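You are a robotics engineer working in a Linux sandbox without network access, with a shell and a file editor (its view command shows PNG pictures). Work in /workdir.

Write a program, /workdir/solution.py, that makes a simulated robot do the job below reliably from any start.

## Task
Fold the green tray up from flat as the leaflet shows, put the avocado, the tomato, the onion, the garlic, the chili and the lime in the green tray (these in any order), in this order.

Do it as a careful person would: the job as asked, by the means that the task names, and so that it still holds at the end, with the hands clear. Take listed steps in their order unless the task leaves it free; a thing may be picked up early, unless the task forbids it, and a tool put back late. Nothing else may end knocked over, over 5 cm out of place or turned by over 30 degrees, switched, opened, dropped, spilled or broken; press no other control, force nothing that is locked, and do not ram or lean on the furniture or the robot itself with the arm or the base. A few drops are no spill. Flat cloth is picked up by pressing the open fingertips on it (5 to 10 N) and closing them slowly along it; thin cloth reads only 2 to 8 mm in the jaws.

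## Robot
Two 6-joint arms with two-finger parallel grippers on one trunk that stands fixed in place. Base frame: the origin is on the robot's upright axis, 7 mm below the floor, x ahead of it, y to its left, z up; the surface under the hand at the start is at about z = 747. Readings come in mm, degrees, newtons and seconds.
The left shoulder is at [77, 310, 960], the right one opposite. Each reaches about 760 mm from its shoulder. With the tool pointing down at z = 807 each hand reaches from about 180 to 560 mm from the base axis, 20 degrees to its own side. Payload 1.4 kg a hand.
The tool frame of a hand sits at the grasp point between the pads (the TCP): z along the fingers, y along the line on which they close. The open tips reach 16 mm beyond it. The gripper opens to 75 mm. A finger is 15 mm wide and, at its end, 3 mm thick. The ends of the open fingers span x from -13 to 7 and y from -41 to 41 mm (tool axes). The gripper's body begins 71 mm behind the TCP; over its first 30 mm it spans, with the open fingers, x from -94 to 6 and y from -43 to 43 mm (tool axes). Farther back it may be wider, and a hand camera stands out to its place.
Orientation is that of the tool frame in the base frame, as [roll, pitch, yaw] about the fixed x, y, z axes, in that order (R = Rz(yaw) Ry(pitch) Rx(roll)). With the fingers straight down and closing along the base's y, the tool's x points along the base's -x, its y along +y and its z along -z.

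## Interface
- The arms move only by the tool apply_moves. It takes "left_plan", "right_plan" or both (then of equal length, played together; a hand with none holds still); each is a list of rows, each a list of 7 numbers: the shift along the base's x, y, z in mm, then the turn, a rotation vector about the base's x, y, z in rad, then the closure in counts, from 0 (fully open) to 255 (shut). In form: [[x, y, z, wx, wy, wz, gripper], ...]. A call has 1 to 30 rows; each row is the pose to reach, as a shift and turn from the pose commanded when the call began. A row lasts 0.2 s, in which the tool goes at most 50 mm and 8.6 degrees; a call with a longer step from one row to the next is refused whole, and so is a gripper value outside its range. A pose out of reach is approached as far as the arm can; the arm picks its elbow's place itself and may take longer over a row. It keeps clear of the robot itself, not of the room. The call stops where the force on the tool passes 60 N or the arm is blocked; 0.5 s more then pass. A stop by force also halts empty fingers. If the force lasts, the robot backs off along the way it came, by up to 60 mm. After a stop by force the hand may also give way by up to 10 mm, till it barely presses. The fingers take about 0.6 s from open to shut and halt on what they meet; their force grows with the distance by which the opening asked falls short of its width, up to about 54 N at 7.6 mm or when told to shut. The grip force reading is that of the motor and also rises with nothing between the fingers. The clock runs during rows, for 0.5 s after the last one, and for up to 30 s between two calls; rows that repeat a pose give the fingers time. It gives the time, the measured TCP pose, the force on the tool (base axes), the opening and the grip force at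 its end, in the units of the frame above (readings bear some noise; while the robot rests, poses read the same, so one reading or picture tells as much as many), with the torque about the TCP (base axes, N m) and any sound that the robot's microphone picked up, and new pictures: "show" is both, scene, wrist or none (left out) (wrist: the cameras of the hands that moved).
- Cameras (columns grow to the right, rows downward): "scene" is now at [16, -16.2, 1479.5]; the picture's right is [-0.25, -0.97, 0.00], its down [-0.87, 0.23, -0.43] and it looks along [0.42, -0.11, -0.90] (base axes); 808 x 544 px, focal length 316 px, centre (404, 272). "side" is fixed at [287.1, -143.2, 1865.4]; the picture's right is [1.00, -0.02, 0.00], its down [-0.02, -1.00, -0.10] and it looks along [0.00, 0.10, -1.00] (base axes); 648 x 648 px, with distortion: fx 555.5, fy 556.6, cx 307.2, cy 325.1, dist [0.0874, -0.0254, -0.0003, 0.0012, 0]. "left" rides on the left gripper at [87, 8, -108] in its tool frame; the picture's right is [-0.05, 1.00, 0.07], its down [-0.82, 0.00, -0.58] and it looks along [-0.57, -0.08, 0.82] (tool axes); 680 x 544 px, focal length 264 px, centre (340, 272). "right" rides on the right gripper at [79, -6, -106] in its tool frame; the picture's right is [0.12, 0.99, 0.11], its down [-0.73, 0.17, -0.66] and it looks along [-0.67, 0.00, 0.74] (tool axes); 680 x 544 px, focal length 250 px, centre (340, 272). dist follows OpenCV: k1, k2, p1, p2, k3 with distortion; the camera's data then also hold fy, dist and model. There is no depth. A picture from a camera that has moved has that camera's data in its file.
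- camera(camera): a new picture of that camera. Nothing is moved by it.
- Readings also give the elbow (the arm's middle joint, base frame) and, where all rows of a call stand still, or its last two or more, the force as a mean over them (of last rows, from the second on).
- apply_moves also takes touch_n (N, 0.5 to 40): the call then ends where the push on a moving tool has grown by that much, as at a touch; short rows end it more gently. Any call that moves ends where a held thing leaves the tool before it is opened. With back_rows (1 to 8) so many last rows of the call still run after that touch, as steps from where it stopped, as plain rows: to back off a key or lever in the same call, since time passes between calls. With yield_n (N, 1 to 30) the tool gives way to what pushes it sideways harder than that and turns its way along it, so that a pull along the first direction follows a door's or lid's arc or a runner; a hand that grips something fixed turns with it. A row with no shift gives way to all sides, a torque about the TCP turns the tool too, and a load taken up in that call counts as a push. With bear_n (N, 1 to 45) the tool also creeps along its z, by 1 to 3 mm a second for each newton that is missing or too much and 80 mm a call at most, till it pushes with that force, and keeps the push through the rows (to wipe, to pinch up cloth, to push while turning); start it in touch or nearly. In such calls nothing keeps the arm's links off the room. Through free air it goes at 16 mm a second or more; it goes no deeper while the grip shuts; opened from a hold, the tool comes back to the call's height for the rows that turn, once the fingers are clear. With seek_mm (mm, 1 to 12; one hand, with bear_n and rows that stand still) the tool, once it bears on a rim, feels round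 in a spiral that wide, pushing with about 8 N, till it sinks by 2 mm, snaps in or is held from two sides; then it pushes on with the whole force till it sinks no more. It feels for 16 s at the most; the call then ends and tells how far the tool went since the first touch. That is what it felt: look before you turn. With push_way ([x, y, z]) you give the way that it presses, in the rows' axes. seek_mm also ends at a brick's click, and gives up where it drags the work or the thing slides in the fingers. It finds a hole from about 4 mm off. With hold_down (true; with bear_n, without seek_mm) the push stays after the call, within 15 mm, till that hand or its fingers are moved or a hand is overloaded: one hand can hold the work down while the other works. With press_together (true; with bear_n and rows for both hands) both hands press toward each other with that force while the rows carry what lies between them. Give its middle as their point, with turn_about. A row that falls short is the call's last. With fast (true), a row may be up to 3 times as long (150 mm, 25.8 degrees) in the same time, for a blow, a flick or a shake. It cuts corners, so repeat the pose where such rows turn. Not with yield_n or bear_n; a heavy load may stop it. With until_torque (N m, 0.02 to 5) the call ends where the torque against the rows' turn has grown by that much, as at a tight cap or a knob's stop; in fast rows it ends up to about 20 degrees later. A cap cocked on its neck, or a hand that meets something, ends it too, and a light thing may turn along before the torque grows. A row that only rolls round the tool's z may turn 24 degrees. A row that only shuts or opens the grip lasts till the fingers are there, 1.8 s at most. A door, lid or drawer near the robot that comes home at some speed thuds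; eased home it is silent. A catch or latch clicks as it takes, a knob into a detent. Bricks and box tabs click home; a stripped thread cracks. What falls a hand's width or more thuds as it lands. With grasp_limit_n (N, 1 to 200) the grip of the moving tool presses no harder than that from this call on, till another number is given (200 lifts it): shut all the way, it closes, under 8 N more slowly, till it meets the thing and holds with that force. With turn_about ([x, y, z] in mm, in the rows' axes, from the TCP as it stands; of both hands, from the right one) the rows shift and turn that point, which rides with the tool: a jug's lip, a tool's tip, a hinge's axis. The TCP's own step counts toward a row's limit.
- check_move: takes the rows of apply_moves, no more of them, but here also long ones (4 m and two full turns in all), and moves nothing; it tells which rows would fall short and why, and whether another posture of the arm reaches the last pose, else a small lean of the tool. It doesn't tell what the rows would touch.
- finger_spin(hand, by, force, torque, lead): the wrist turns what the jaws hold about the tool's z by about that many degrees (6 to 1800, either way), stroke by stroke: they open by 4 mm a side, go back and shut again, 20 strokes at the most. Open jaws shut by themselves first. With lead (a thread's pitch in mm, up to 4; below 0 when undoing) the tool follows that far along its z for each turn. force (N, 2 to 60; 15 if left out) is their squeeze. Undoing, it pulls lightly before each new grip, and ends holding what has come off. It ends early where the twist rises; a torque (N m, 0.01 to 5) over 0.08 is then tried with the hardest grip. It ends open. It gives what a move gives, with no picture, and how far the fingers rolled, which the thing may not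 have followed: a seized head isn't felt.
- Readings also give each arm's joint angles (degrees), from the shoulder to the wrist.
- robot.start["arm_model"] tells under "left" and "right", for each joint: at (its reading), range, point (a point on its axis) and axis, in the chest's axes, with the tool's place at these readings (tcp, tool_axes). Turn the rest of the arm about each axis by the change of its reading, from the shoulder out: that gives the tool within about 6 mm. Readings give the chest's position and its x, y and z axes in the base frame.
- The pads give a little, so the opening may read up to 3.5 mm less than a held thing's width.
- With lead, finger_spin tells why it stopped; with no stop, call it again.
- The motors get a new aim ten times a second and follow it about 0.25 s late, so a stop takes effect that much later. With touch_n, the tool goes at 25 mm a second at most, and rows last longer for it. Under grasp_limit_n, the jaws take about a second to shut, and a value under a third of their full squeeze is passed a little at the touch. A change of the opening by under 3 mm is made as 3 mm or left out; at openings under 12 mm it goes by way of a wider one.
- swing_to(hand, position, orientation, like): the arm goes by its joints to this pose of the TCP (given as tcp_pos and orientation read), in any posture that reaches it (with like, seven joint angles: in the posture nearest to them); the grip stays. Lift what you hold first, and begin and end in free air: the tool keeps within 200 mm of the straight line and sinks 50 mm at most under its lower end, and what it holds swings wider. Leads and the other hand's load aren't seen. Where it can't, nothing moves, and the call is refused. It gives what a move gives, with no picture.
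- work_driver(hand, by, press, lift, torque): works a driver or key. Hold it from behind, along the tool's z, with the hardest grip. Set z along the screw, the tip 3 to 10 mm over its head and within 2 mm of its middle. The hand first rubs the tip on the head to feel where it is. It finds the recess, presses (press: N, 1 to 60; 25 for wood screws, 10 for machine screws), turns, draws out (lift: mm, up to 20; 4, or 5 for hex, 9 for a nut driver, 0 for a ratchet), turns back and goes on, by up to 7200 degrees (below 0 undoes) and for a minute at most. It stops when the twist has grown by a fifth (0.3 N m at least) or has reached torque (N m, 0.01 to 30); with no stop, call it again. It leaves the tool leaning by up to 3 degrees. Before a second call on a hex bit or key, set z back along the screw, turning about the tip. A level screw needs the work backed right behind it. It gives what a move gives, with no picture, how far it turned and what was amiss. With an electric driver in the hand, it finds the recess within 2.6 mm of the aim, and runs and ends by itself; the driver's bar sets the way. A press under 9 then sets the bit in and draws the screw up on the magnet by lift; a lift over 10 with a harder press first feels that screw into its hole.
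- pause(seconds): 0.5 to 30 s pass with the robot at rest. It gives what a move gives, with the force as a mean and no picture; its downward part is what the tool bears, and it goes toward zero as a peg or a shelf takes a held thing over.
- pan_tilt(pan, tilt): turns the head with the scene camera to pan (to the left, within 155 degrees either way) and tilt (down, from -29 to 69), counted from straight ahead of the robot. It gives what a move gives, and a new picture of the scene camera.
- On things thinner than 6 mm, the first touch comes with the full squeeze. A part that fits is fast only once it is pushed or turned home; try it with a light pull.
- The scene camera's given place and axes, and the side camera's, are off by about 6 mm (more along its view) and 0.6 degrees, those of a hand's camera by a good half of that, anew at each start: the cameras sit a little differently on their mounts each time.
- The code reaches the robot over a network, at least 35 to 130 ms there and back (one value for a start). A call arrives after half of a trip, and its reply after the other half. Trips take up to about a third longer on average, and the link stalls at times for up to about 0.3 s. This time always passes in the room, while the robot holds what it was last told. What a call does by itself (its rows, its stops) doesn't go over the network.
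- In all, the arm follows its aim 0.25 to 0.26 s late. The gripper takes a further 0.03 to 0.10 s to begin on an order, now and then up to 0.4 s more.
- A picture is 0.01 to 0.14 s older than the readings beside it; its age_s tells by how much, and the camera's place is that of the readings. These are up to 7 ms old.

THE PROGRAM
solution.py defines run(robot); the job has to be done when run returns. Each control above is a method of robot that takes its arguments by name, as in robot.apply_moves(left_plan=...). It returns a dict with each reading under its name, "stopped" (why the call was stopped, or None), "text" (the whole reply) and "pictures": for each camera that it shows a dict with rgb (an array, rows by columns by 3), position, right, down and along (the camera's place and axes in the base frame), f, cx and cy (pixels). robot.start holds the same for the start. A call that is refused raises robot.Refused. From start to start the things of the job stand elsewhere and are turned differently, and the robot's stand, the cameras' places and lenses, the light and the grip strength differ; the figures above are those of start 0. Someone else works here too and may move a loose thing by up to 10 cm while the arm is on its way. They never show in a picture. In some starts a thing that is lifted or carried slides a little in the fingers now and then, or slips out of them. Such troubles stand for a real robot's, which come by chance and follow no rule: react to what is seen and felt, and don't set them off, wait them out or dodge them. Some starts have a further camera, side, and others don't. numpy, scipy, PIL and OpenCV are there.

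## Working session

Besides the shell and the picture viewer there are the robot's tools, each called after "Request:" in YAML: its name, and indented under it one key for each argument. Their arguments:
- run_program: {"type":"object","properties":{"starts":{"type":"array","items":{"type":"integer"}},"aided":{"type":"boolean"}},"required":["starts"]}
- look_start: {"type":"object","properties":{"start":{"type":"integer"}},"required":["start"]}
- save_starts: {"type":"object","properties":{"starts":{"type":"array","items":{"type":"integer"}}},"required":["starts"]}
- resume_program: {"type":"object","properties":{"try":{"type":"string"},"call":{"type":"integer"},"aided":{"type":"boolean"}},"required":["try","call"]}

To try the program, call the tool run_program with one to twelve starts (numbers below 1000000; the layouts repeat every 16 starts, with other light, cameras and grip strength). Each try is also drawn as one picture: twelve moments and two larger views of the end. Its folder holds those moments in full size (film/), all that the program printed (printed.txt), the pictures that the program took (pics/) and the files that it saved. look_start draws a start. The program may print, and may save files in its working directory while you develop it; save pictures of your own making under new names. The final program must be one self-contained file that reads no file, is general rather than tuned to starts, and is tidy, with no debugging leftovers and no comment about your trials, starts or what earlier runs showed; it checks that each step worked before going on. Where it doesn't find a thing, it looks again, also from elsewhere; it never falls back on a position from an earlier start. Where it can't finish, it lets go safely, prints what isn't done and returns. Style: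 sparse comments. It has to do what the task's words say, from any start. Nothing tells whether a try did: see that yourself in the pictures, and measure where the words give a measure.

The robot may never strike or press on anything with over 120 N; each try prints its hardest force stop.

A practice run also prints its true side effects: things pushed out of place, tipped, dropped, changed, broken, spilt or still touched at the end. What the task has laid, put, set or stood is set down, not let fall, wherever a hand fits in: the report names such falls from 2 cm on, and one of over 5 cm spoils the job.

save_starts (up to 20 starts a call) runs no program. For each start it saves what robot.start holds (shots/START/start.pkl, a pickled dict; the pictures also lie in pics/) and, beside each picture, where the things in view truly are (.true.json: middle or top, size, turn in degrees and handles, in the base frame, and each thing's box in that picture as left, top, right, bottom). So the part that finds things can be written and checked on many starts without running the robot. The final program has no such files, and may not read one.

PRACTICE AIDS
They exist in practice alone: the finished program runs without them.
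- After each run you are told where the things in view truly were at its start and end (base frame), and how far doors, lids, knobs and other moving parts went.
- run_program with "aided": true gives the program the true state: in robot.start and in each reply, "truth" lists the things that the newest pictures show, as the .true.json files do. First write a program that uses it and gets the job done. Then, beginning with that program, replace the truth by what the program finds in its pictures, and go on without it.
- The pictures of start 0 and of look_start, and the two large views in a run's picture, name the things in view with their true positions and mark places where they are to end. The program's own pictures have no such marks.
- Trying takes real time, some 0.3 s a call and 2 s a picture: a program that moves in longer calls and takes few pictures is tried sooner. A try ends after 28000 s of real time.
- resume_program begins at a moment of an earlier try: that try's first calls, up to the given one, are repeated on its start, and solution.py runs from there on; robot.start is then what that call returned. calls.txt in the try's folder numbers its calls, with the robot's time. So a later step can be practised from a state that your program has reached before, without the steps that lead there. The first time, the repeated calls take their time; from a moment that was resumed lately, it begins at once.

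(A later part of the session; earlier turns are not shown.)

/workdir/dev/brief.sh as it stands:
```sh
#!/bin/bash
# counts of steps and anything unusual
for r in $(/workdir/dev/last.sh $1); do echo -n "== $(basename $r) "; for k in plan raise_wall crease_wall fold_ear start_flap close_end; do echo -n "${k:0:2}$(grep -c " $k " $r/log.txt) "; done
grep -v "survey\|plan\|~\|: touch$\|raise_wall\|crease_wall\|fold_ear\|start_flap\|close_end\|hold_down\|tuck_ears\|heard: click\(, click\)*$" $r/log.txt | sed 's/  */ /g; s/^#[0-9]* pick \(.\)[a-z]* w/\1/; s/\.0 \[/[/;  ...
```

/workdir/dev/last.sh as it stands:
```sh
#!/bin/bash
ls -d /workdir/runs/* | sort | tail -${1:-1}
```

Request:
run_program:
  starts: [32,34,41,42,43,13,46,47]
  aided: true

```text
start 32: the program ran to its end; ended at 871 s after 493 calls; force stops 0; side effects: none; picture: runs/092_start32/film.png
truly, at the start (base frame, mm): green tray middle [370.0, -15.0, 748.0], turned -85.0 degrees; avocado middle [597.0, 242.0, 775.0], turned 74.0 degrees; green tray inside top [374.0, -14.0, 750.0], turned -85.0 degrees; tomato middle [350.0, -342.0, 767.0], turned -90.0 degrees; onion middle [455.0, -477.0, 772.0], turned -125.0 degrees; garlic middle [223.0, -307.0, 768.0], turned -151.0 degrees; chili middle [387.0, 342.0, 758.0], turned -102.0 degrees; lime middle [492.0, 311.0, 770.0], turned 25.0 degrees; green tray right outer wall middle [383.0, -174.0, 748.0], turned to 0.0 degrees (shut 90.0, open 0.0); green tray right wall top middle [385.0, -204.0, 748.0], turned to 0.0 degrees (shut 90.0, open 0.0); green tray left outer wall middle [357.0, 145.0, 748.0], turned to 0.0 degrees (shut 90.0, open 0.0); green tray right inner wall middle [388.0, -233.0, 748.0], turned to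 0.0 degrees (shut 90.0, open 0.0); green tray right front ear middle [272.0, -192.0, 748.0], turned to 0.0 degrees (shut 90.0, open 0.0); green tray left wall top middle [354.0, 175.0, 748.0], turned to 0.0 degrees (shut 90.0, open 0.0); green tray left front ear middle [244.0, 145.0, 748.0], turned to 0.0 degrees (shut 90.0, open 0.0); green tray left inner wall middle [352.0, 204.0, 748.0], turned to 0.0 degrees (shut 90.0, open 0.0)
truly, at the end (base frame, mm): green tray middle [382.0, -13.0, 748.0], turned -92.0 degrees; avocado middle [357.0, 58.0, 778.0], turned 1.0 degrees; green tray inside top [386.0, -13.0, 750.0], turned -92.0 degrees; tomato middle [349.0, -95.0, 770.0], turned 26.0 degrees; onion middle [417.0, -85.0, 775.0], turned -102.0 degrees; garlic middle [416.0, -20.0, 771.0], turned -29.0 degrees; chili middle [428.0, 41.0, 761.0], turned 91.0 degrees; lime middle [347.0, -10.0, 773.0], turned -28.0 degrees; green tray right wall top middle [376.0, -143.0, 801.0], turned to 89.1 degrees (shut 90.0, open 0.0); green tray right outer wall middle [376.0, -147.0, 775.0], turned to 89.5 degrees (shut 90.0, open 0.0); green tray right inner wall middle [377.0, -139.0, 775.0], turned to 90.2 degrees (shut 90.0, open 0.0); green tray right back ear middle [424.0, -145.0, 774.0], turned to 89.7 degrees (shut 90.0, open 0.0); green tray left wall top middle [387.0, 117.0, 802.0], turned to 87.9 degrees (shut 90.0, open 0.0); green tray left front ear middle [339.0, 119.0, 774.0], turned to 89.7 degrees (shut 90.0, open 0.0); green tray left outer wall middle [387.0, 120.0, 775.0], turned to 89.5 degrees (shut 90.0, open 0.0); green tray left inner wall middle [387.0, 113.0, 776.0], turned to 91.3 degrees (shut 90.0, open 0.0)
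truly, parts that move: green tray right outer wall turns from 90 (shut) to 0 (open) degrees: 0 at the start, 0 to 90.5 on the way, 89.5 at the end; green tray right wall top turns from 90 (shut) to 0 (open) degrees: 0 at the start, -0.1 to 98.9 on the way, 89.1 at the end; green tray left outer wall turns from 90 (shut) to 0 (open) degrees: 0 at the start, 0 to 92.2 on the way, 89.5 at the end; green tray right inner wall turns from 90 (shut) to 0 (open) degrees: 0 at the start, 0 to 109.3 on the way, 90.2 at the end; green tray right front ear turns from 90 (shut) to 0 (open) degrees: 0 at the start, -13 to 153.4 on the way, 89.7 at the end; green tray left wall top turns from 90 (shut) to 0 (open) degrees: 0 at the start, 0 to 99.5 on the way, 87.9 at the end; green tray left front ear turns from 90 (shut) to 0 (open) degrees: 0 at the start, -1 to 152.9 on the way, 89.7 at the end; green tray left inner wall turns from 90 (shut) to 0 (open) degrees: 0 at the start, 0 to 110.8 on the way, 91.3 at the end

start 34: the program ran to its end; ended at 876 s after 486 calls; force stops 0; side effects: none; picture: runs/092_start34/film.png
truly, at the start (base frame, mm): green tray middle [333.0, 113.0, 732.0], turned -84.0 degrees; avocado middle [451.0, 402.0, 758.0], turned -3.0 degrees; green tray inside top [337.0, 114.0, 733.0], turned -84.0 degrees; tomato middle [592.0, -202.0, 750.0], turned -70.0 degrees; onion middle [442.0, -235.0, 758.0], turned 167.0 degrees; garlic middle [426.0, -323.0, 752.0], turned -28.0 degrees; chili middle [333.0, 551.0, 741.0], turned 34.0 degrees; lime middle [361.0, 417.0, 753.0], turned -49.0 degrees; green tray left inner wall middle [310.0, 331.0, 732.0], turned to 0.0 degrees (shut 90.0, open 0.0); green tray left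 wall top middle [313.0, 302.0, 732.0], turned to 0.0 degrees (shut 90.0, open 0.0); green tray left front ear middle [204.0, 270.0, 732.0], turned to 0.0 degrees (shut 90.0, open 0.0); green tray left outer wall middle [316.0, 273.0, 732.0], turned to 0.0 degrees (shut 90.0, open 0.0); green tray right inner wall middle [357.0, -105.0, 732.0], turned to 0.0 degrees (shut 90.0, open 0.0); green tray left back ear middle [427.0, 293.0, 732.0], turned to 0.0 degrees (shut 90.0, open 0.0); green tray right wall top middle [353.0, -75.0, 732.0], turned to 0.0 degrees (shut 90.0, open 0.0)
truly, at the end (base frame, mm): green tray middle [376.0, 92.0, 732.0], turned -90.0 degrees; avocado middle [346.0, 161.0, 761.0], turned 2.0 degrees; green tray inside top [380.0, 92.0, 733.0], turned -90.0 degrees; tomato middle [416.0, 92.0, 753.0], turned 64.0 degrees; onion middle [344.0, 17.0, 761.0], turned -112.0 degrees; garlic middle [419.0, 26.0, 755.0], turned -37.0 degrees; chili middle [417.0, 163.0, 744.0], turned -86.0 degrees; lime middle [333.0, 89.0, 756.0], turned -40.0 degrees; green tray left wall top middle [376.0, 222.0, 785.0], turned to 87.4 degrees (shut 90.0, open 0.0); green tray left front ear middle [328.0, 222.0, 757.0], turned to 89.7 degrees (shut 90.0, open 0.0); green tray left outer wall middle [376.0, 226.0, 758.0], turned to 89.5 degrees (shut 90.0, open 0.0); green tray left inner wall middle [376.0, 219.0, 759.0], turned to 91.8 degrees (shut 90.0, open 0.0); green tray left back ear middle [423.0, 223.0, 757.0], turned to 89.7 degrees (shut 90.0, open 0.0); green tray front wall middle [289.0, 92.0, 758.0], turned to 89.4 degrees (shut 90.0, open 0.0)
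truly, parts that move: green tray left inner wall turns from 90 (shut) to 0 (open) degrees: 0 at the start, 0 to 108 on the way, 91.8 at the end; green tray left wall top turns from 90 (shut) to 0 (open) degrees: 0 at the start, 0 to 99.3 on the way, 87.4 at the end; green tray left front ear turns from 90 (shut) to 0 (open) degrees: 0 at the start, -14.9 to 154 on the way, 89.7 at the end; green tray left outer wall turns from 90 (shut) to 0 (open) degrees: 0 at the start, 0 to 92.8 on the way, 89.5 at the end; green tray right inner wall turns from 90 (shut) to 0 (open) degrees: 0 at the start, 0 to 108.3 on the way, 90.4 at the end; green tray left back ear turns from 90 (shut) to 0 (open) degrees: 0 at the start, -17.6 to 154.8 on the way, 89.7 at the end; green tray right wall top turns from 90 (shut) to 0 (open) degrees: 0 at the start, -0.1 to 98.6 on the way, 88.8 at the end; green tray back wall turns from 90 (shut) to 0 (open) degrees: 0 at the start, 0 to 142.5 on the way, 89.4 at the end

start 41: the program ran to its end; ended at 877 s after 483 calls; force stops 0; side effects: none; picture: runs/092_start41/film.png
truly, at the start (base frame, mm): green tray middle [453.0, -19.0, 737.0], turned 67.0 degrees; avocado middle [601.0, 372.0, 764.0], turned 5.0 degrees; green tray inside top [449.0, -17.0, 739.0], turned 67.0 degrees; tomato middle [575.0, -273.0, 756.0], turned -47.0 degrees; onion middle [377.0, -303.0, 761.0], turned -3.0 degrees; garlic middle [545.0, -384.0, 757.0], turned -143.0 degrees; chili middle [432.0, 322.0, 746.0], turned 115.0 degrees; lime middle [529.0, 518.0, 758.0], turned -32.0 degrees; green tray left inner wall middle [369.0, -221.0, 737.0], turned to 0.0 degrees (shut 90.0, open 0.0); green tray left wall top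 middle [380.0, -194.0, 737.0], turned to 0.0 degrees (shut 90.0, open 0.0); green tray left front ear middle [491.0, -218.0, 737.0], turned to 0.0 degrees (shut 90.0, open 0.0); green tray left outer wall middle [391.0, -166.0, 737.0], turned to 0.0 degrees (shut 90.0, open 0.0); green tray right back ear middle [414.0, 180.0, 737.0], turned to 0.0 degrees (shut 90.0, open 0.0); green tray left back ear middle [285.0, -132.0, 737.0], turned to 0.0 degrees (shut 90.0, open 0.0)
truly, at the end (base frame, mm): green tray middle [384.0, 16.0, 737.0], turned 86.0 degrees; avocado middle [359.0, 86.0, 767.0], turned 6.0 degrees; green tray inside top [380.0, 16.0, 739.0], turned 86.0 degrees; tomato middle [409.0, 13.0, 759.0], turned 66.0 degrees; onion middle [412.0, -54.0, 764.0], turned -5.0 degrees; garlic middle [348.0, -69.0, 760.0], turned -27.0 degrees; chili middle [431.0, 87.0, 749.0], turned 87.0 degrees; lime middle [331.0, 12.0, 761.0], turned -12.0 degrees; green tray right wall top middle [392.0, 146.0, 790.0], turned to 90.1 degrees (shut 90.0, open 0.0); green tray right back ear middle [345.0, 149.0, 763.0], turned to 89.7 degrees (shut 90.0, open 0.0); green tray right outer wall middle [392.0, 149.0, 764.0], turned to 89.5 degrees (shut 90.0, open 0.0); green tray right inner wall middle [392.0, 142.0, 764.0], turned to 89.1 degrees (shut 90.0, open 0.0); green tray left wall top middle [376.0, -114.0, 790.0], turned to 89.8 degrees (shut 90.0, open 0.0); green tray left outer wall middle [376.0, -117.0, 764.0], turned to 89.5 degrees (shut 90.0, open 0.0); green tray left back ear middle [328.0, -111.0, 763.0], turned to 89.7 degrees (shut 90.0, open 0.0); green tray right front ear middle [440.0, 143.0, 763.0], turned to 89.7 degrees (shut 90.0, open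 0.0)
truly, parts that move: green tray left inner wall turns from 90 (shut) to 0 (open) degrees: 0 at the start, 0 to 110.7 on the way, 89.4 at the end; green tray left wall top turns from 90 (shut) to 0 (open) degrees: 0 at the start, -0.1 to 99 on the way, 89.8 at the end; green tray left front ear turns from 90 (shut) to 0 (open) degrees: 0 at the start, -20.6 to 156.2 on the way, 89.7 at the end; green tray left outer wall turns from 90 (shut) to 0 (open) degrees: 0 at the start, 0 to 90.5 on the way, 89.5 at the end; green tray right back ear turns from 90 (shut) to 0 (open) degrees: 0 at the start, -11.9 to 155.1 on the way, 89.7 at the end; green tray left back ear turns from 90 (shut) to 0 (open) degrees: 0 at the start, -1 to 153.8 on the way, 89.7 at the end; green tray right inner wall turns from 90 (shut) to 0 (open) degrees: 0 at the start, 0 to 111.1 on the way, 89.1 at the end; green tray back wall turns from 90 (shut) to 0 (open) degrees: 0 at the start, -1.5 to 140.4 on the way, 89.4 at the end

start 42: the program ran to its end; ended at 896 s after 477 calls; force stops 0; side effects: none; picture: runs/092_start42/film.png
truly, at the start (base frame, mm): green tray middle [402.0, 30.0, 750.0], turned 86.0 degrees; avocado middle [606.0, 376.0, 776.0], turned -167.0 degrees; green tray inside top [398.0, 30.0, 751.0], turned 86.0 degrees; tomato middle [584.0, -265.0, 771.0], turned -143.0 degrees; onion middle [479.0, -236.0, 776.0], turned -64.0 degrees; garlic middle [785.0, -288.0, 770.0], turned -114.0 degrees; chili middle [340.0, 423.0, 759.0], turned 67.0 degrees; lime middle [604.0, 471.0, 769.0], turned 18.0 degrees; green tray left inner wall middle [387.0, -189.0, 750.0], turned to 0.0 degrees (shut 90.0, open 0.0); green tray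 left wall top middle [389.0, -160.0, 750.0], turned to 0.0 degrees (shut 90.0, open 0.0); green tray left back ear middle [279.0, -132.0, 750.0], turned to 0.0 degrees (shut 90.0, open 0.0); green tray left outer wall middle [391.0, -130.0, 750.0], turned to 0.0 degrees (shut 90.0, open 0.0); green tray right inner wall middle [417.0, 248.0, 750.0], turned to 0.0 degrees (shut 90.0, open 0.0); green tray right back ear middle [302.0, 206.0, 750.0], turned to 0.0 degrees (shut 90.0, open 0.0); green tray left front ear middle [502.0, -147.0, 750.0], turned to 0.0 degrees (shut 90.0, open 0.0); green tray right wall top middle [415.0, 219.0, 750.0], turned to 0.0 degrees (shut 90.0, open 0.0)
truly, at the end (base frame, mm): green tray middle [378.0, 74.0, 750.0], turned 88.0 degrees; avocado middle [394.0, 142.0, 779.0], turned -179.0 degrees; green tray inside top [374.0, 74.0, 751.0], turned 88.0 degrees; tomato middle [412.0, -9.0, 774.0], turned -29.0 degrees; onion middle [331.0, 5.0, 779.0], turned -64.0 degrees; garlic middle [360.0, 47.0, 773.0], turned -81.0 degrees; chili middle [338.0, 109.0, 762.0], turned -87.0 degrees; lime middle [418.0, 91.0, 772.0], turned -121.0 degrees; green tray right wall top middle [383.0, 204.0, 803.0], turned to 89.2 degrees (shut 90.0, open 0.0); green tray right back ear middle [335.0, 206.0, 776.0], turned to 89.7 degrees (shut 90.0, open 0.0); green tray right outer wall middle [383.0, 207.0, 777.0], turned to 89.5 degrees (shut 90.0, open 0.0); green tray right inner wall middle [383.0, 200.0, 777.0], turned to 90.0 degrees (shut 90.0, open 0.0); green tray right front ear middle [430.0, 202.0, 776.0], turned to 89.7 degrees (shut 90.0, open 0.0); green tray back wall middle [291.0, 77.0, 777.0], turned to 89.4 degrees (shut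 90.0, open 0.0)
truly, parts that move: green tray left inner wall turns from 90 (shut) to 0 (open) degrees: 0 at the start, 0 to 110.2 on the way, 89.7 at the end; green tray left wall top turns from 90 (shut) to 0 (open) degrees: 0 at the start, 0 to 99 on the way, 89.5 at the end; green tray left back ear turns from 90 (shut) to 0 (open) degrees: 0 at the start, -14.4 to 153 on the way, 89.7 at the end; green tray left outer wall turns from 90 (shut) to 0 (open) degrees: 0 at the start, 0 to 90.1 on the way, 89.5 at the end; green tray right inner wall turns from 90 (shut) to 0 (open) degrees: 0 at the start, 0 to 110.6 on the way, 90 at the end; green tray right back ear turns from 90 (shut) to 0 (open) degrees: 0 at the start, -14.4 to 154.9 on the way, 89.7 at the end; green tray left front ear turns from 90 (shut) to 0 (open) degrees: 0 at the start, -13 to 158.1 on the way, 89.7 at the end; green tray right wall top turns from 90 (shut) to 0 (open) degrees: 0 at the start, 0 to 98.2 on the way, 89.2 at the end

start 43: the program ran to its end; ended at 952 s after 528 calls; force stops 0; side effects: none; picture: runs/092_start43/film.png
truly, at the start (base frame, mm): green tray middle [491.0, -193.0, 741.0], turned -112.0 degrees; avocado middle [617.0, 340.0, 766.0], turned -32.0 degrees; green tray inside top [495.0, -195.0, 743.0], turned -112.0 degrees; tomato middle [658.0, -465.0, 759.0], turned -143.0 degrees; onion middle [430.0, -574.0, 765.0], turned -21.0 degrees; garlic middle [320.0, -458.0, 761.0], turned -77.0 degrees; chili middle [595.0, 117.0, 750.0], turned -97.0 degrees; lime middle [513.0, 175.0, 763.0], turned -7.0 degrees; green tray right inner wall middle [407.0, -396.0, 741.0], turned to 0.0 degrees (shut 90.0, open 0.0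); green tray right wall top middle [419.0, -369.0, 741.0], turned to 0.0 degrees (shut 90.0, open 0.0); green tray right front ear middle [323.0, -307.0, 741.0], turned to 0.0 degrees (shut 90.0, open 0.0); green tray right outer wall middle [430.0, -341.0, 741.0], turned to 0.0 degrees (shut 90.0, open 0.0); green tray right back ear middle [530.0, -392.0, 741.0], turned to 0.0 degrees (shut 90.0, open 0.0)
truly, at the end (base frame, mm): green tray middle [398.0, -126.0, 741.0], turned -85.0 degrees; avocado middle [417.0, -51.0, 769.0], turned -111.0 degrees; green tray inside top [402.0, -126.0, 743.0], turned -85.0 degrees; tomato middle [431.0, -131.0, 762.0], turned 7.0 degrees; onion middle [374.0, -217.0, 768.0], turned 111.0 degrees; garlic middle [445.0, -189.0, 764.0], turned -40.0 degrees; chili middle [356.0, -138.0, 753.0], turned -140.0 degrees; lime middle [348.0, -66.0, 766.0], turned 3.0 degrees; green tray right wall top middle [409.0, -256.0, 794.0], turned to 90.1 degrees (shut 90.0, open 0.0); green tray right front ear middle [362.0, -260.0, 767.0], turned to 89.7 degrees (shut 90.0, open 0.0); green tray right outer wall middle [410.0, -259.0, 768.0], turned to 89.5 degrees (shut 90.0, open 0.0); green tray right inner wall middle [409.0, -252.0, 768.0], turned to 89.1 degrees (shut 90.0, open 0.0); green tray right back ear middle [457.0, -251.0, 767.0], turned to 89.7 degrees (shut 90.0, open 0.0); green tray front wall middle [311.0, -134.0, 768.0], turned to 89.4 degrees (shut 90.0, open 0.0); green tray back wall middle [484.0, -118.0, 768.0], turned to 89.4 degrees (shut 90.0, open 0.0)
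truly, parts that move: green tray right inner wall turns from 90 (shut) to 0 (open) degrees: 0 at the start, 0 to 110.4 on the way, 89.1 at the end; green tray right wall top turns from 90 (shut) to 0 (open) degrees: 0 at the start, 0 to 98.5 on the way, 90.1 at the end; green tray right front ear turns from 90 (shut) to 0 (open) degrees: 0 at the start, -13 to 156 on the way, 89.7 at the end; green tray right outer wall turns from 90 (shut) to 0 (open) degrees: 0 at the start, 0 to 90.4 on the way, 89.5 at the end; green tray right back ear turns from 90 (shut) to 0 (open) degrees: 0 at the start, -20.6 to 157.7 on the way, 89.7 at the end; green tray front wall turns from 90 (shut) to 0 (open) degrees: 0 at the start, 0 to 140.9 on the way, 89.4 at the end; green tray back wall turns from 90 (shut) to 0 (open) degrees: 0 at the start, 0 to 143.6 on the way, 89.4 at the end; green tray left front ear turns from 90 (shut) to 0 (open) degrees: 0 at the start, -13 to 151.2 on the way, 89.7 at the end

start 13: the program ran to its end; ended at 1217 s after 639 calls; force stops 0; side effects: none; picture: runs/092_start13/film.png
truly, at the start (base frame, mm): green tray middle [356.0, -64.0, 733.0], turned -75.0 degrees; avocado middle [565.0, 387.0, 757.0], turned -79.0 degrees; green tray inside top [360.0, -63.0, 735.0], turned -75.0 degrees; tomato middle [612.0, -229.0, 752.0], turned -96.0 degrees; onion middle [676.0, -391.0, 757.0], turned -106.0 degrees; garlic middle [535.0, -364.0, 753.0], turned -22.0 degrees; chili middle [292.0, 532.0, 741.0], turned 180.0 degrees; lime middle [435.0, 381.0, 755.0], turned -15.0 degrees; green tray right front ear middle [292.0, -257.0, 733.0], turned to 0.0 degrees (shut 90.0, open 0.0); green tray right inner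 wall middle [413.0, -276.0, 733.0], turned to 0.0 degrees (shut 90.0, open 0.0); green tray right wall top middle [405.0, -248.0, 733.0], turned to 0.0 degrees (shut 90.0, open 0.0); green tray right outer wall middle [397.0, -219.0, 733.0], turned to 0.0 degrees (shut 90.0, open 0.0); green tray left inner wall middle [299.0, 148.0, 733.0], turned to 0.0 degrees (shut 90.0, open 0.0); green tray right back ear middle [508.0, -199.0, 733.0], turned to 0.0 degrees (shut 90.0, open 0.0); green tray left wall top middle [307.0, 119.0, 733.0], turned to 0.0 degrees (shut 90.0, open 0.0); green tray front wall middle [246.0, -94.0, 733.0], turned to 0.0 degrees (shut 90.0, open 0.0)
truly, at the end (base frame, mm): green tray middle [362.0, -90.0, 733.0], turned -87.0 degrees; avocado middle [387.0, -19.0, 760.0], turned -177.0 degrees; green tray inside top [366.0, -90.0, 735.0], turned -87.0 degrees; tomato middle [392.0, -159.0, 755.0], turned -76.0 degrees; onion middle [326.0, -127.0, 760.0], turned -16.0 degrees; garlic middle [333.0, -177.0, 756.0], turned 130.0 degrees; chili middle [312.0, -5.0, 744.0], turned 148.0 degrees; lime middle [317.0, -60.0, 758.0], turned -4.0 degrees; green tray right wall top middle [370.0, -221.0, 786.0], turned to 90.5 degrees (shut 90.0, open 0.0); green tray right front ear middle [322.0, -223.0, 759.0], turned to 89.7 degrees (shut 90.0, open 0.0); green tray right outer wall middle [370.0, -224.0, 760.0], turned to 89.5 degrees (shut 90.0, open 0.0); green tray right inner wall middle [369.0, -217.0, 760.0], turned to 88.7 degrees (shut 90.0, open 0.0); green tray right back ear middle [417.0, -218.0, 759.0], turned to 89.7 degrees (shut 90.0, open 0.0); green tray front wall middle [276.0, -95.0, 760.0], turned to 89.2 degrees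 (shut 90.0, open 0.0)
truly, parts that move: green tray right front ear turns from 90 (shut) to 0 (open) degrees: 0 at the start, -14.8 to 154.8 on the way, 89.7 at the end; green tray right inner wall turns from 90 (shut) to 0 (open) degrees: 0 at the start, 0 to 109.8 on the way, 88.7 at the end; green tray right wall top turns from 90 (shut) to 0 (open) degrees: 0 at the start, -0.1 to 98.4 on the way, 90.5 at the end; green tray right outer wall turns from 90 (shut) to 0 (open) degrees: 0 at the start, -0.1 to 90 on the way, 89.5 at the end; green tray left inner wall turns from 90 (shut) to 0 (open) degrees: 0 at the start, 0 to 109.8 on the way, 89.9 at the end; green tray right back ear turns from 90 (shut) to 0 (open) degrees: 0 at the start, -27.9 to 158.2 on the way, 89.7 at the end; green tray left wall top turns from 90 (shut) to 0 (open) degrees: 0 at the start, 0 to 99.4 on the way, 89.3 at the end; green tray front wall turns from 90 (shut) to 0 (open) degrees: 0 at the start, 0 to 141.8 on the way, 89.2 at the end

start 46: the program ran to its end; ended at 864 s after 463 calls; force stops 0; side effects: none; picture: runs/092_start46/film.png
truly, at the start (base frame, mm): green tray middle [386.0, 158.0, 740.0], turned -77.0 degrees; avocado middle [454.0, 430.0, 767.0], turned -67.0 degrees; green tray inside top [390.0, 159.0, 742.0], turned -77.0 degrees; tomato middle [542.0, -159.0, 759.0], turned -47.0 degrees; onion middle [663.0, -125.0, 767.0], turned -133.0 degrees; garlic middle [289.0, -248.0, 760.0], turned -166.0 degrees; chili middle [280.0, 477.0, 749.0], turned 175.0 degrees; lime middle [375.0, 521.0, 761.0], turned 5.0 degrees; green tray left front ear middle [238.0, 297.0, 740.0], turned to 0.0 degrees (shut 90.0,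 open 0.0); green tray left outer wall middle [349.0, 314.0, 740.0], turned to 0.0 degrees (shut 90.0, open 0.0); green tray left wall top middle [342.0, 343.0, 740.0], turned to 0.0 degrees (shut 90.0, open 0.0); green tray left inner wall middle [335.0, 371.0, 740.0], turned to 0.0 degrees (shut 90.0, open 0.0); green tray front wall middle [276.0, 132.0, 740.0], turned to 0.0 degrees (shut 90.0, open 0.0); green tray left back ear middle [456.0, 349.0, 740.0], turned to 0.0 degrees (shut 90.0, open 0.0); green tray back wall middle [496.0, 184.0, 740.0], turned to 0.0 degrees (shut 90.0, open 0.0); green tray right outer wall middle [423.0, 3.0, 740.0], turned to 0.0 degrees (shut 90.0, open 0.0)
truly, at the end (base frame, mm): green tray middle [373.0, 34.0, 740.0], turned -95.0 degrees; avocado middle [401.0, 90.0, 770.0], turned -180.0 degrees; green tray inside top [377.0, 34.0, 742.0], turned -95.0 degrees; tomato middle [334.0, -49.0, 762.0], turned 83.0 degrees; onion middle [400.0, 23.0, 770.0], turned -93.0 degrees; garlic middle [397.0, -38.0, 763.0], turned 178.0 degrees; chili middle [339.0, 116.0, 752.0], turned 88.0 degrees; lime middle [326.0, 42.0, 764.0], turned -15.0 degrees; green tray left wall top middle [384.0, 164.0, 793.0], turned to 84.7 degrees (shut 90.0, open 0.0); green tray left front ear middle [337.0, 168.0, 766.0], turned to 89.7 degrees (shut 90.0, open 0.0); green tray left outer wall middle [384.0, 167.0, 767.0], turned to 89.5 degrees (shut 90.0, open 0.0); green tray left inner wall middle [384.0, 160.0, 768.0], turned to 94.5 degrees (shut 90.0, open 0.0); green tray left back ear middle [431.0, 160.0, 766.0], turned to 89.7 degrees (shut 90.0, open 0.0); green tray right wall top middle [363.0, -96.0, 793.0], turned to 88.0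 degrees (shut 90.0, open 0.0); green tray right outer wall middle [362.0, -99.0, 767.0], turned to 89.5 degrees (shut 90.0, open 0.0); green tray right front ear middle [315.0, -92.0, 766.0], turned to 89.7 degrees (shut 90.0, open 0.0)
truly, parts that move: green tray left front ear turns from 90 (shut) to 0 (open) degrees: 0 at the start, -11.9 to 154.9 on the way, 89.7 at the end; green tray left outer wall turns from 90 (shut) to 0 (open) degrees: 0 at the start, 0 to 92.3 on the way, 89.5 at the end; green tray left wall top turns from 90 (shut) to 0 (open) degrees: 0 at the start, 0 to 99.5 on the way, 84.7 at the end; green tray left inner wall turns from 90 (shut) to 0 (open) degrees: 0 at the start, 0 to 109.8 on the way, 94.5 at the end; green tray front wall turns from 90 (shut) to 0 (open) degrees: 0 at the start, 0 to 140.4 on the way, 89.4 at the end; green tray left back ear turns from 90 (shut) to 0 (open) degrees: 0 at the start, -16.6 to 155.9 on the way, 89.7 at the end; green tray back wall turns from 90 (shut) to 0 (open) degrees: 0 at the start, 0 to 142.2 on the way, 89.4 at the end; green tray right outer wall turns from 90 (shut) to 0 (open) degrees: 0 at the start, 0 to 90.5 on the way, 89.5 at the end

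start 47: the program ran to its end; ended at 965 s after 533 calls; force stops 0; side effects: none; picture: runs/092_start47/film.png
truly, at the start (base frame, mm): green tray middle [415.0, 62.0, 745.0], turned -89.0 degrees; avocado middle [569.0, 375.0, 771.0], turned -21.0 degrees; green tray inside top [419.0, 62.0, 747.0], turned -89.0 degrees; tomato middle [578.0, -247.0, 766.0], turned -123.0 degrees; onion middle [697.0, -250.0, 773.0], turned 178.0 degrees; garlic middle [438.0, -262.0, 765.0], turned 50.0 degrees; chili middle [428.0, 408.0, 754.0], turned 21.0 degrees; lime middle [435.0, 533.0, 767.0], turned 8.0 degrees; green tray left outer wall middle [413.0, 222.0, 745.0], turned to 0.0 degrees (shut 90.0, open 0.0); green tray left wall top middle [413.0, 252.0, 745.0], turned to 0.0 degrees (shut 90.0, open 0.0); green tray left front ear middle [301.0, 230.0, 745.0], turned to 0.0 degrees (shut 90.0, open 0.0); green tray left inner wall middle [412.0, 282.0, 745.0], turned to 0.0 degrees (shut 90.0, open 0.0); green tray front wall middle [302.0, 61.0, 745.0], turned to 0.0 degrees (shut 90.0, open 0.0); green tray left back ear middle [525.0, 233.0, 745.0], turned to 0.0 degrees (shut 90.0, open 0.0); green tray back wall middle [528.0, 64.0, 745.0], turned to 0.0 degrees (shut 90.0, open 0.0); green tray right outer wall middle [417.0, -98.0, 745.0], turned to 0.0 degrees (shut 90.0, open 0.0)
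truly, at the end (base frame, mm): green tray middle [405.0, 64.0, 745.0], turned -89.0 degrees; avocado middle [380.0, 139.0, 774.0], turned -48.0 degrees; green tray inside top [409.0, 64.0, 747.0], turned -89.0 degrees; tomato middle [374.0, -22.0, 769.0], turned -50.0 degrees; onion middle [436.0, 57.0, 775.0], turned -65.0 degrees; garlic middle [443.0, 0.0, 768.0], turned 45.0 degrees; chili middle [447.0, 134.0, 757.0], turned -84.0 degrees; lime middle [359.0, 74.0, 770.0], turned 28.0 degrees; green tray left wall top middle [403.0, 195.0, 798.0], turned to 92.8 degrees (shut 90.0, open 0.0); green tray left front ear middle [355.0, 194.0, 771.0], turned to 89.7 degrees (shut 90.0, open 0.0); green tray left outer wall middle [403.0, 198.0, 772.0], turned to 89.5 degrees (shut 90.0, open 0.0); green tray left inner wall middle [403.0, 191.0, 772.0], turned to 86.4 degrees (shut 90.0, open 0.0); green tray left back ear middle [450.0, 195.0, 771.0], turned to 89.7 degrees (shut 90.0, open 0.0)
truly, parts that move: green tray left outer wall turns from 90 (shut) to 0 (open) degrees: 0 at the start, 0 to 104.7 on the way, 89.5 at the end; green tray left wall top turns from 90 (shut) to 0 (open) degrees: 0 at the start, -0.1 to 99 on the way, 92.8 at the end; green tray left front ear turns from 90 (shut) to 0 (open) degrees: 0 at the start, -13.8 to 153.5 on the way, 89.7 at the end; green tray left inner wall turns from 90 (shut) to 0 (open) degrees: 0 at the start, -20.2 to 110.1 on the way, 86.4 at the end; green tray front wall turns from 90 (shut) to 0 (open) degrees: 0 at the start, 0 to 141.3 on the way, 89.3 at the end; green tray left back ear turns from 90 (shut) to 0 (open) degrees: 0 at the start, -21.6 to 158.1 on the way, 89.7 at the end; green tray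 back wall turns from 90 (shut) to 0 (open) degrees: 0 at the start, 0 to 144 on the way, 89.3 at the end; green tray right outer wall turns from 90 (shut) to 0 (open) degrees: 0 at the start, 0 to 90.3 on the way, 89.5 at the end
```

```bash
cd /workdir && dev/brief.sh 8 40 | sed 's/[a-z][0-9.]* [0-9]*\[[-0-9,]*\];//g' | cut -c1-1100; cat runs/092_*/printed.txt | sort | uniq -c; cp -r src src_092
```

```text
== 092_start13 pl11 ra5 cr2 fo4 st2 cl7  #197 right hand OOR: row 2 (row 2: the arm would meet the robot's body; short by 33.0 mm and 0.0 degrees); #199 right hand OOR: row 1 (row 1: the arm would meet the robot's body; short by 7.0 mm and 7.0 degrees); #200 right hand OOR: row 2 (row 2: the arm would meet the robot's body; short by 5.0 mm and 4.0 degrees);SAY Beginning a step anew: row 1 steps farther than a row can; nothing moved.; #246 right hand OOR: row 2 (row 2: the arm would meet the robot's body; short by 23.0 mm and 0.0 degrees); #402 stopped in row 2 (left hand): the held thing left the tool;SAY The tray is folded and packed.;
== 092_start32 pl4 ra3 cr2 fo4 st2 cl6  #484 left hand OOR: row 7 (row 7: the arm can't take that pose from this posture; short by 3.0 mm and 4.0 degrees);SAY Looking again: the chili does not lie still.;SAY The tray is folded and packed.;
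== 092_start34 pl4 ra4 cr2 fo4 st2 cl6 SAY The tray is folded and packed.;
== 092_start41 pl4 ra3 cr2 fo4 st2 cl6  #288 stopped in row 2 (right hand): the held thing left the tool;SAY The tray is folded and packed.;
== 092_start42 pl4 ra2 cr2 fo4 st2 cl6 SAY Looking again: the chili is no longer in sight.;SAY The tray is folded and packed.;
== 092_start43 pl5 ra2 cr2 fo4 st2 cl10  #11 left hand OOR: row 4 (row 4: the arm can't take that pose from this posture; short by 7.0 mm and 4.0 degrees); #440 left hand OOR: row 3 (row 3: the arm can't take that pose from this posture; short by 7.0 mm and 8.0 degrees);SAY The tray is folded and packed.;
== 092_start46 pl4 ra2 cr2 fo4 st2 cl6 SAY The tray is folded and packed.;
== 092_start47 pl5 ra3 cr2 fo4 st2 cl9  #279 stopped in row 6 (left hand): the held thing left the tool; #282 stopped in row 2 (left hand): the held thing left the tool; #340 stopped in row 2 (right hand): the held thing left the tool; #522 right hand OOR: row 5 (row 5: the arm can't take that pose from this posture; short by 3.0 mm and 8.0 degrees);SAY The tray is folded and packed.;
```

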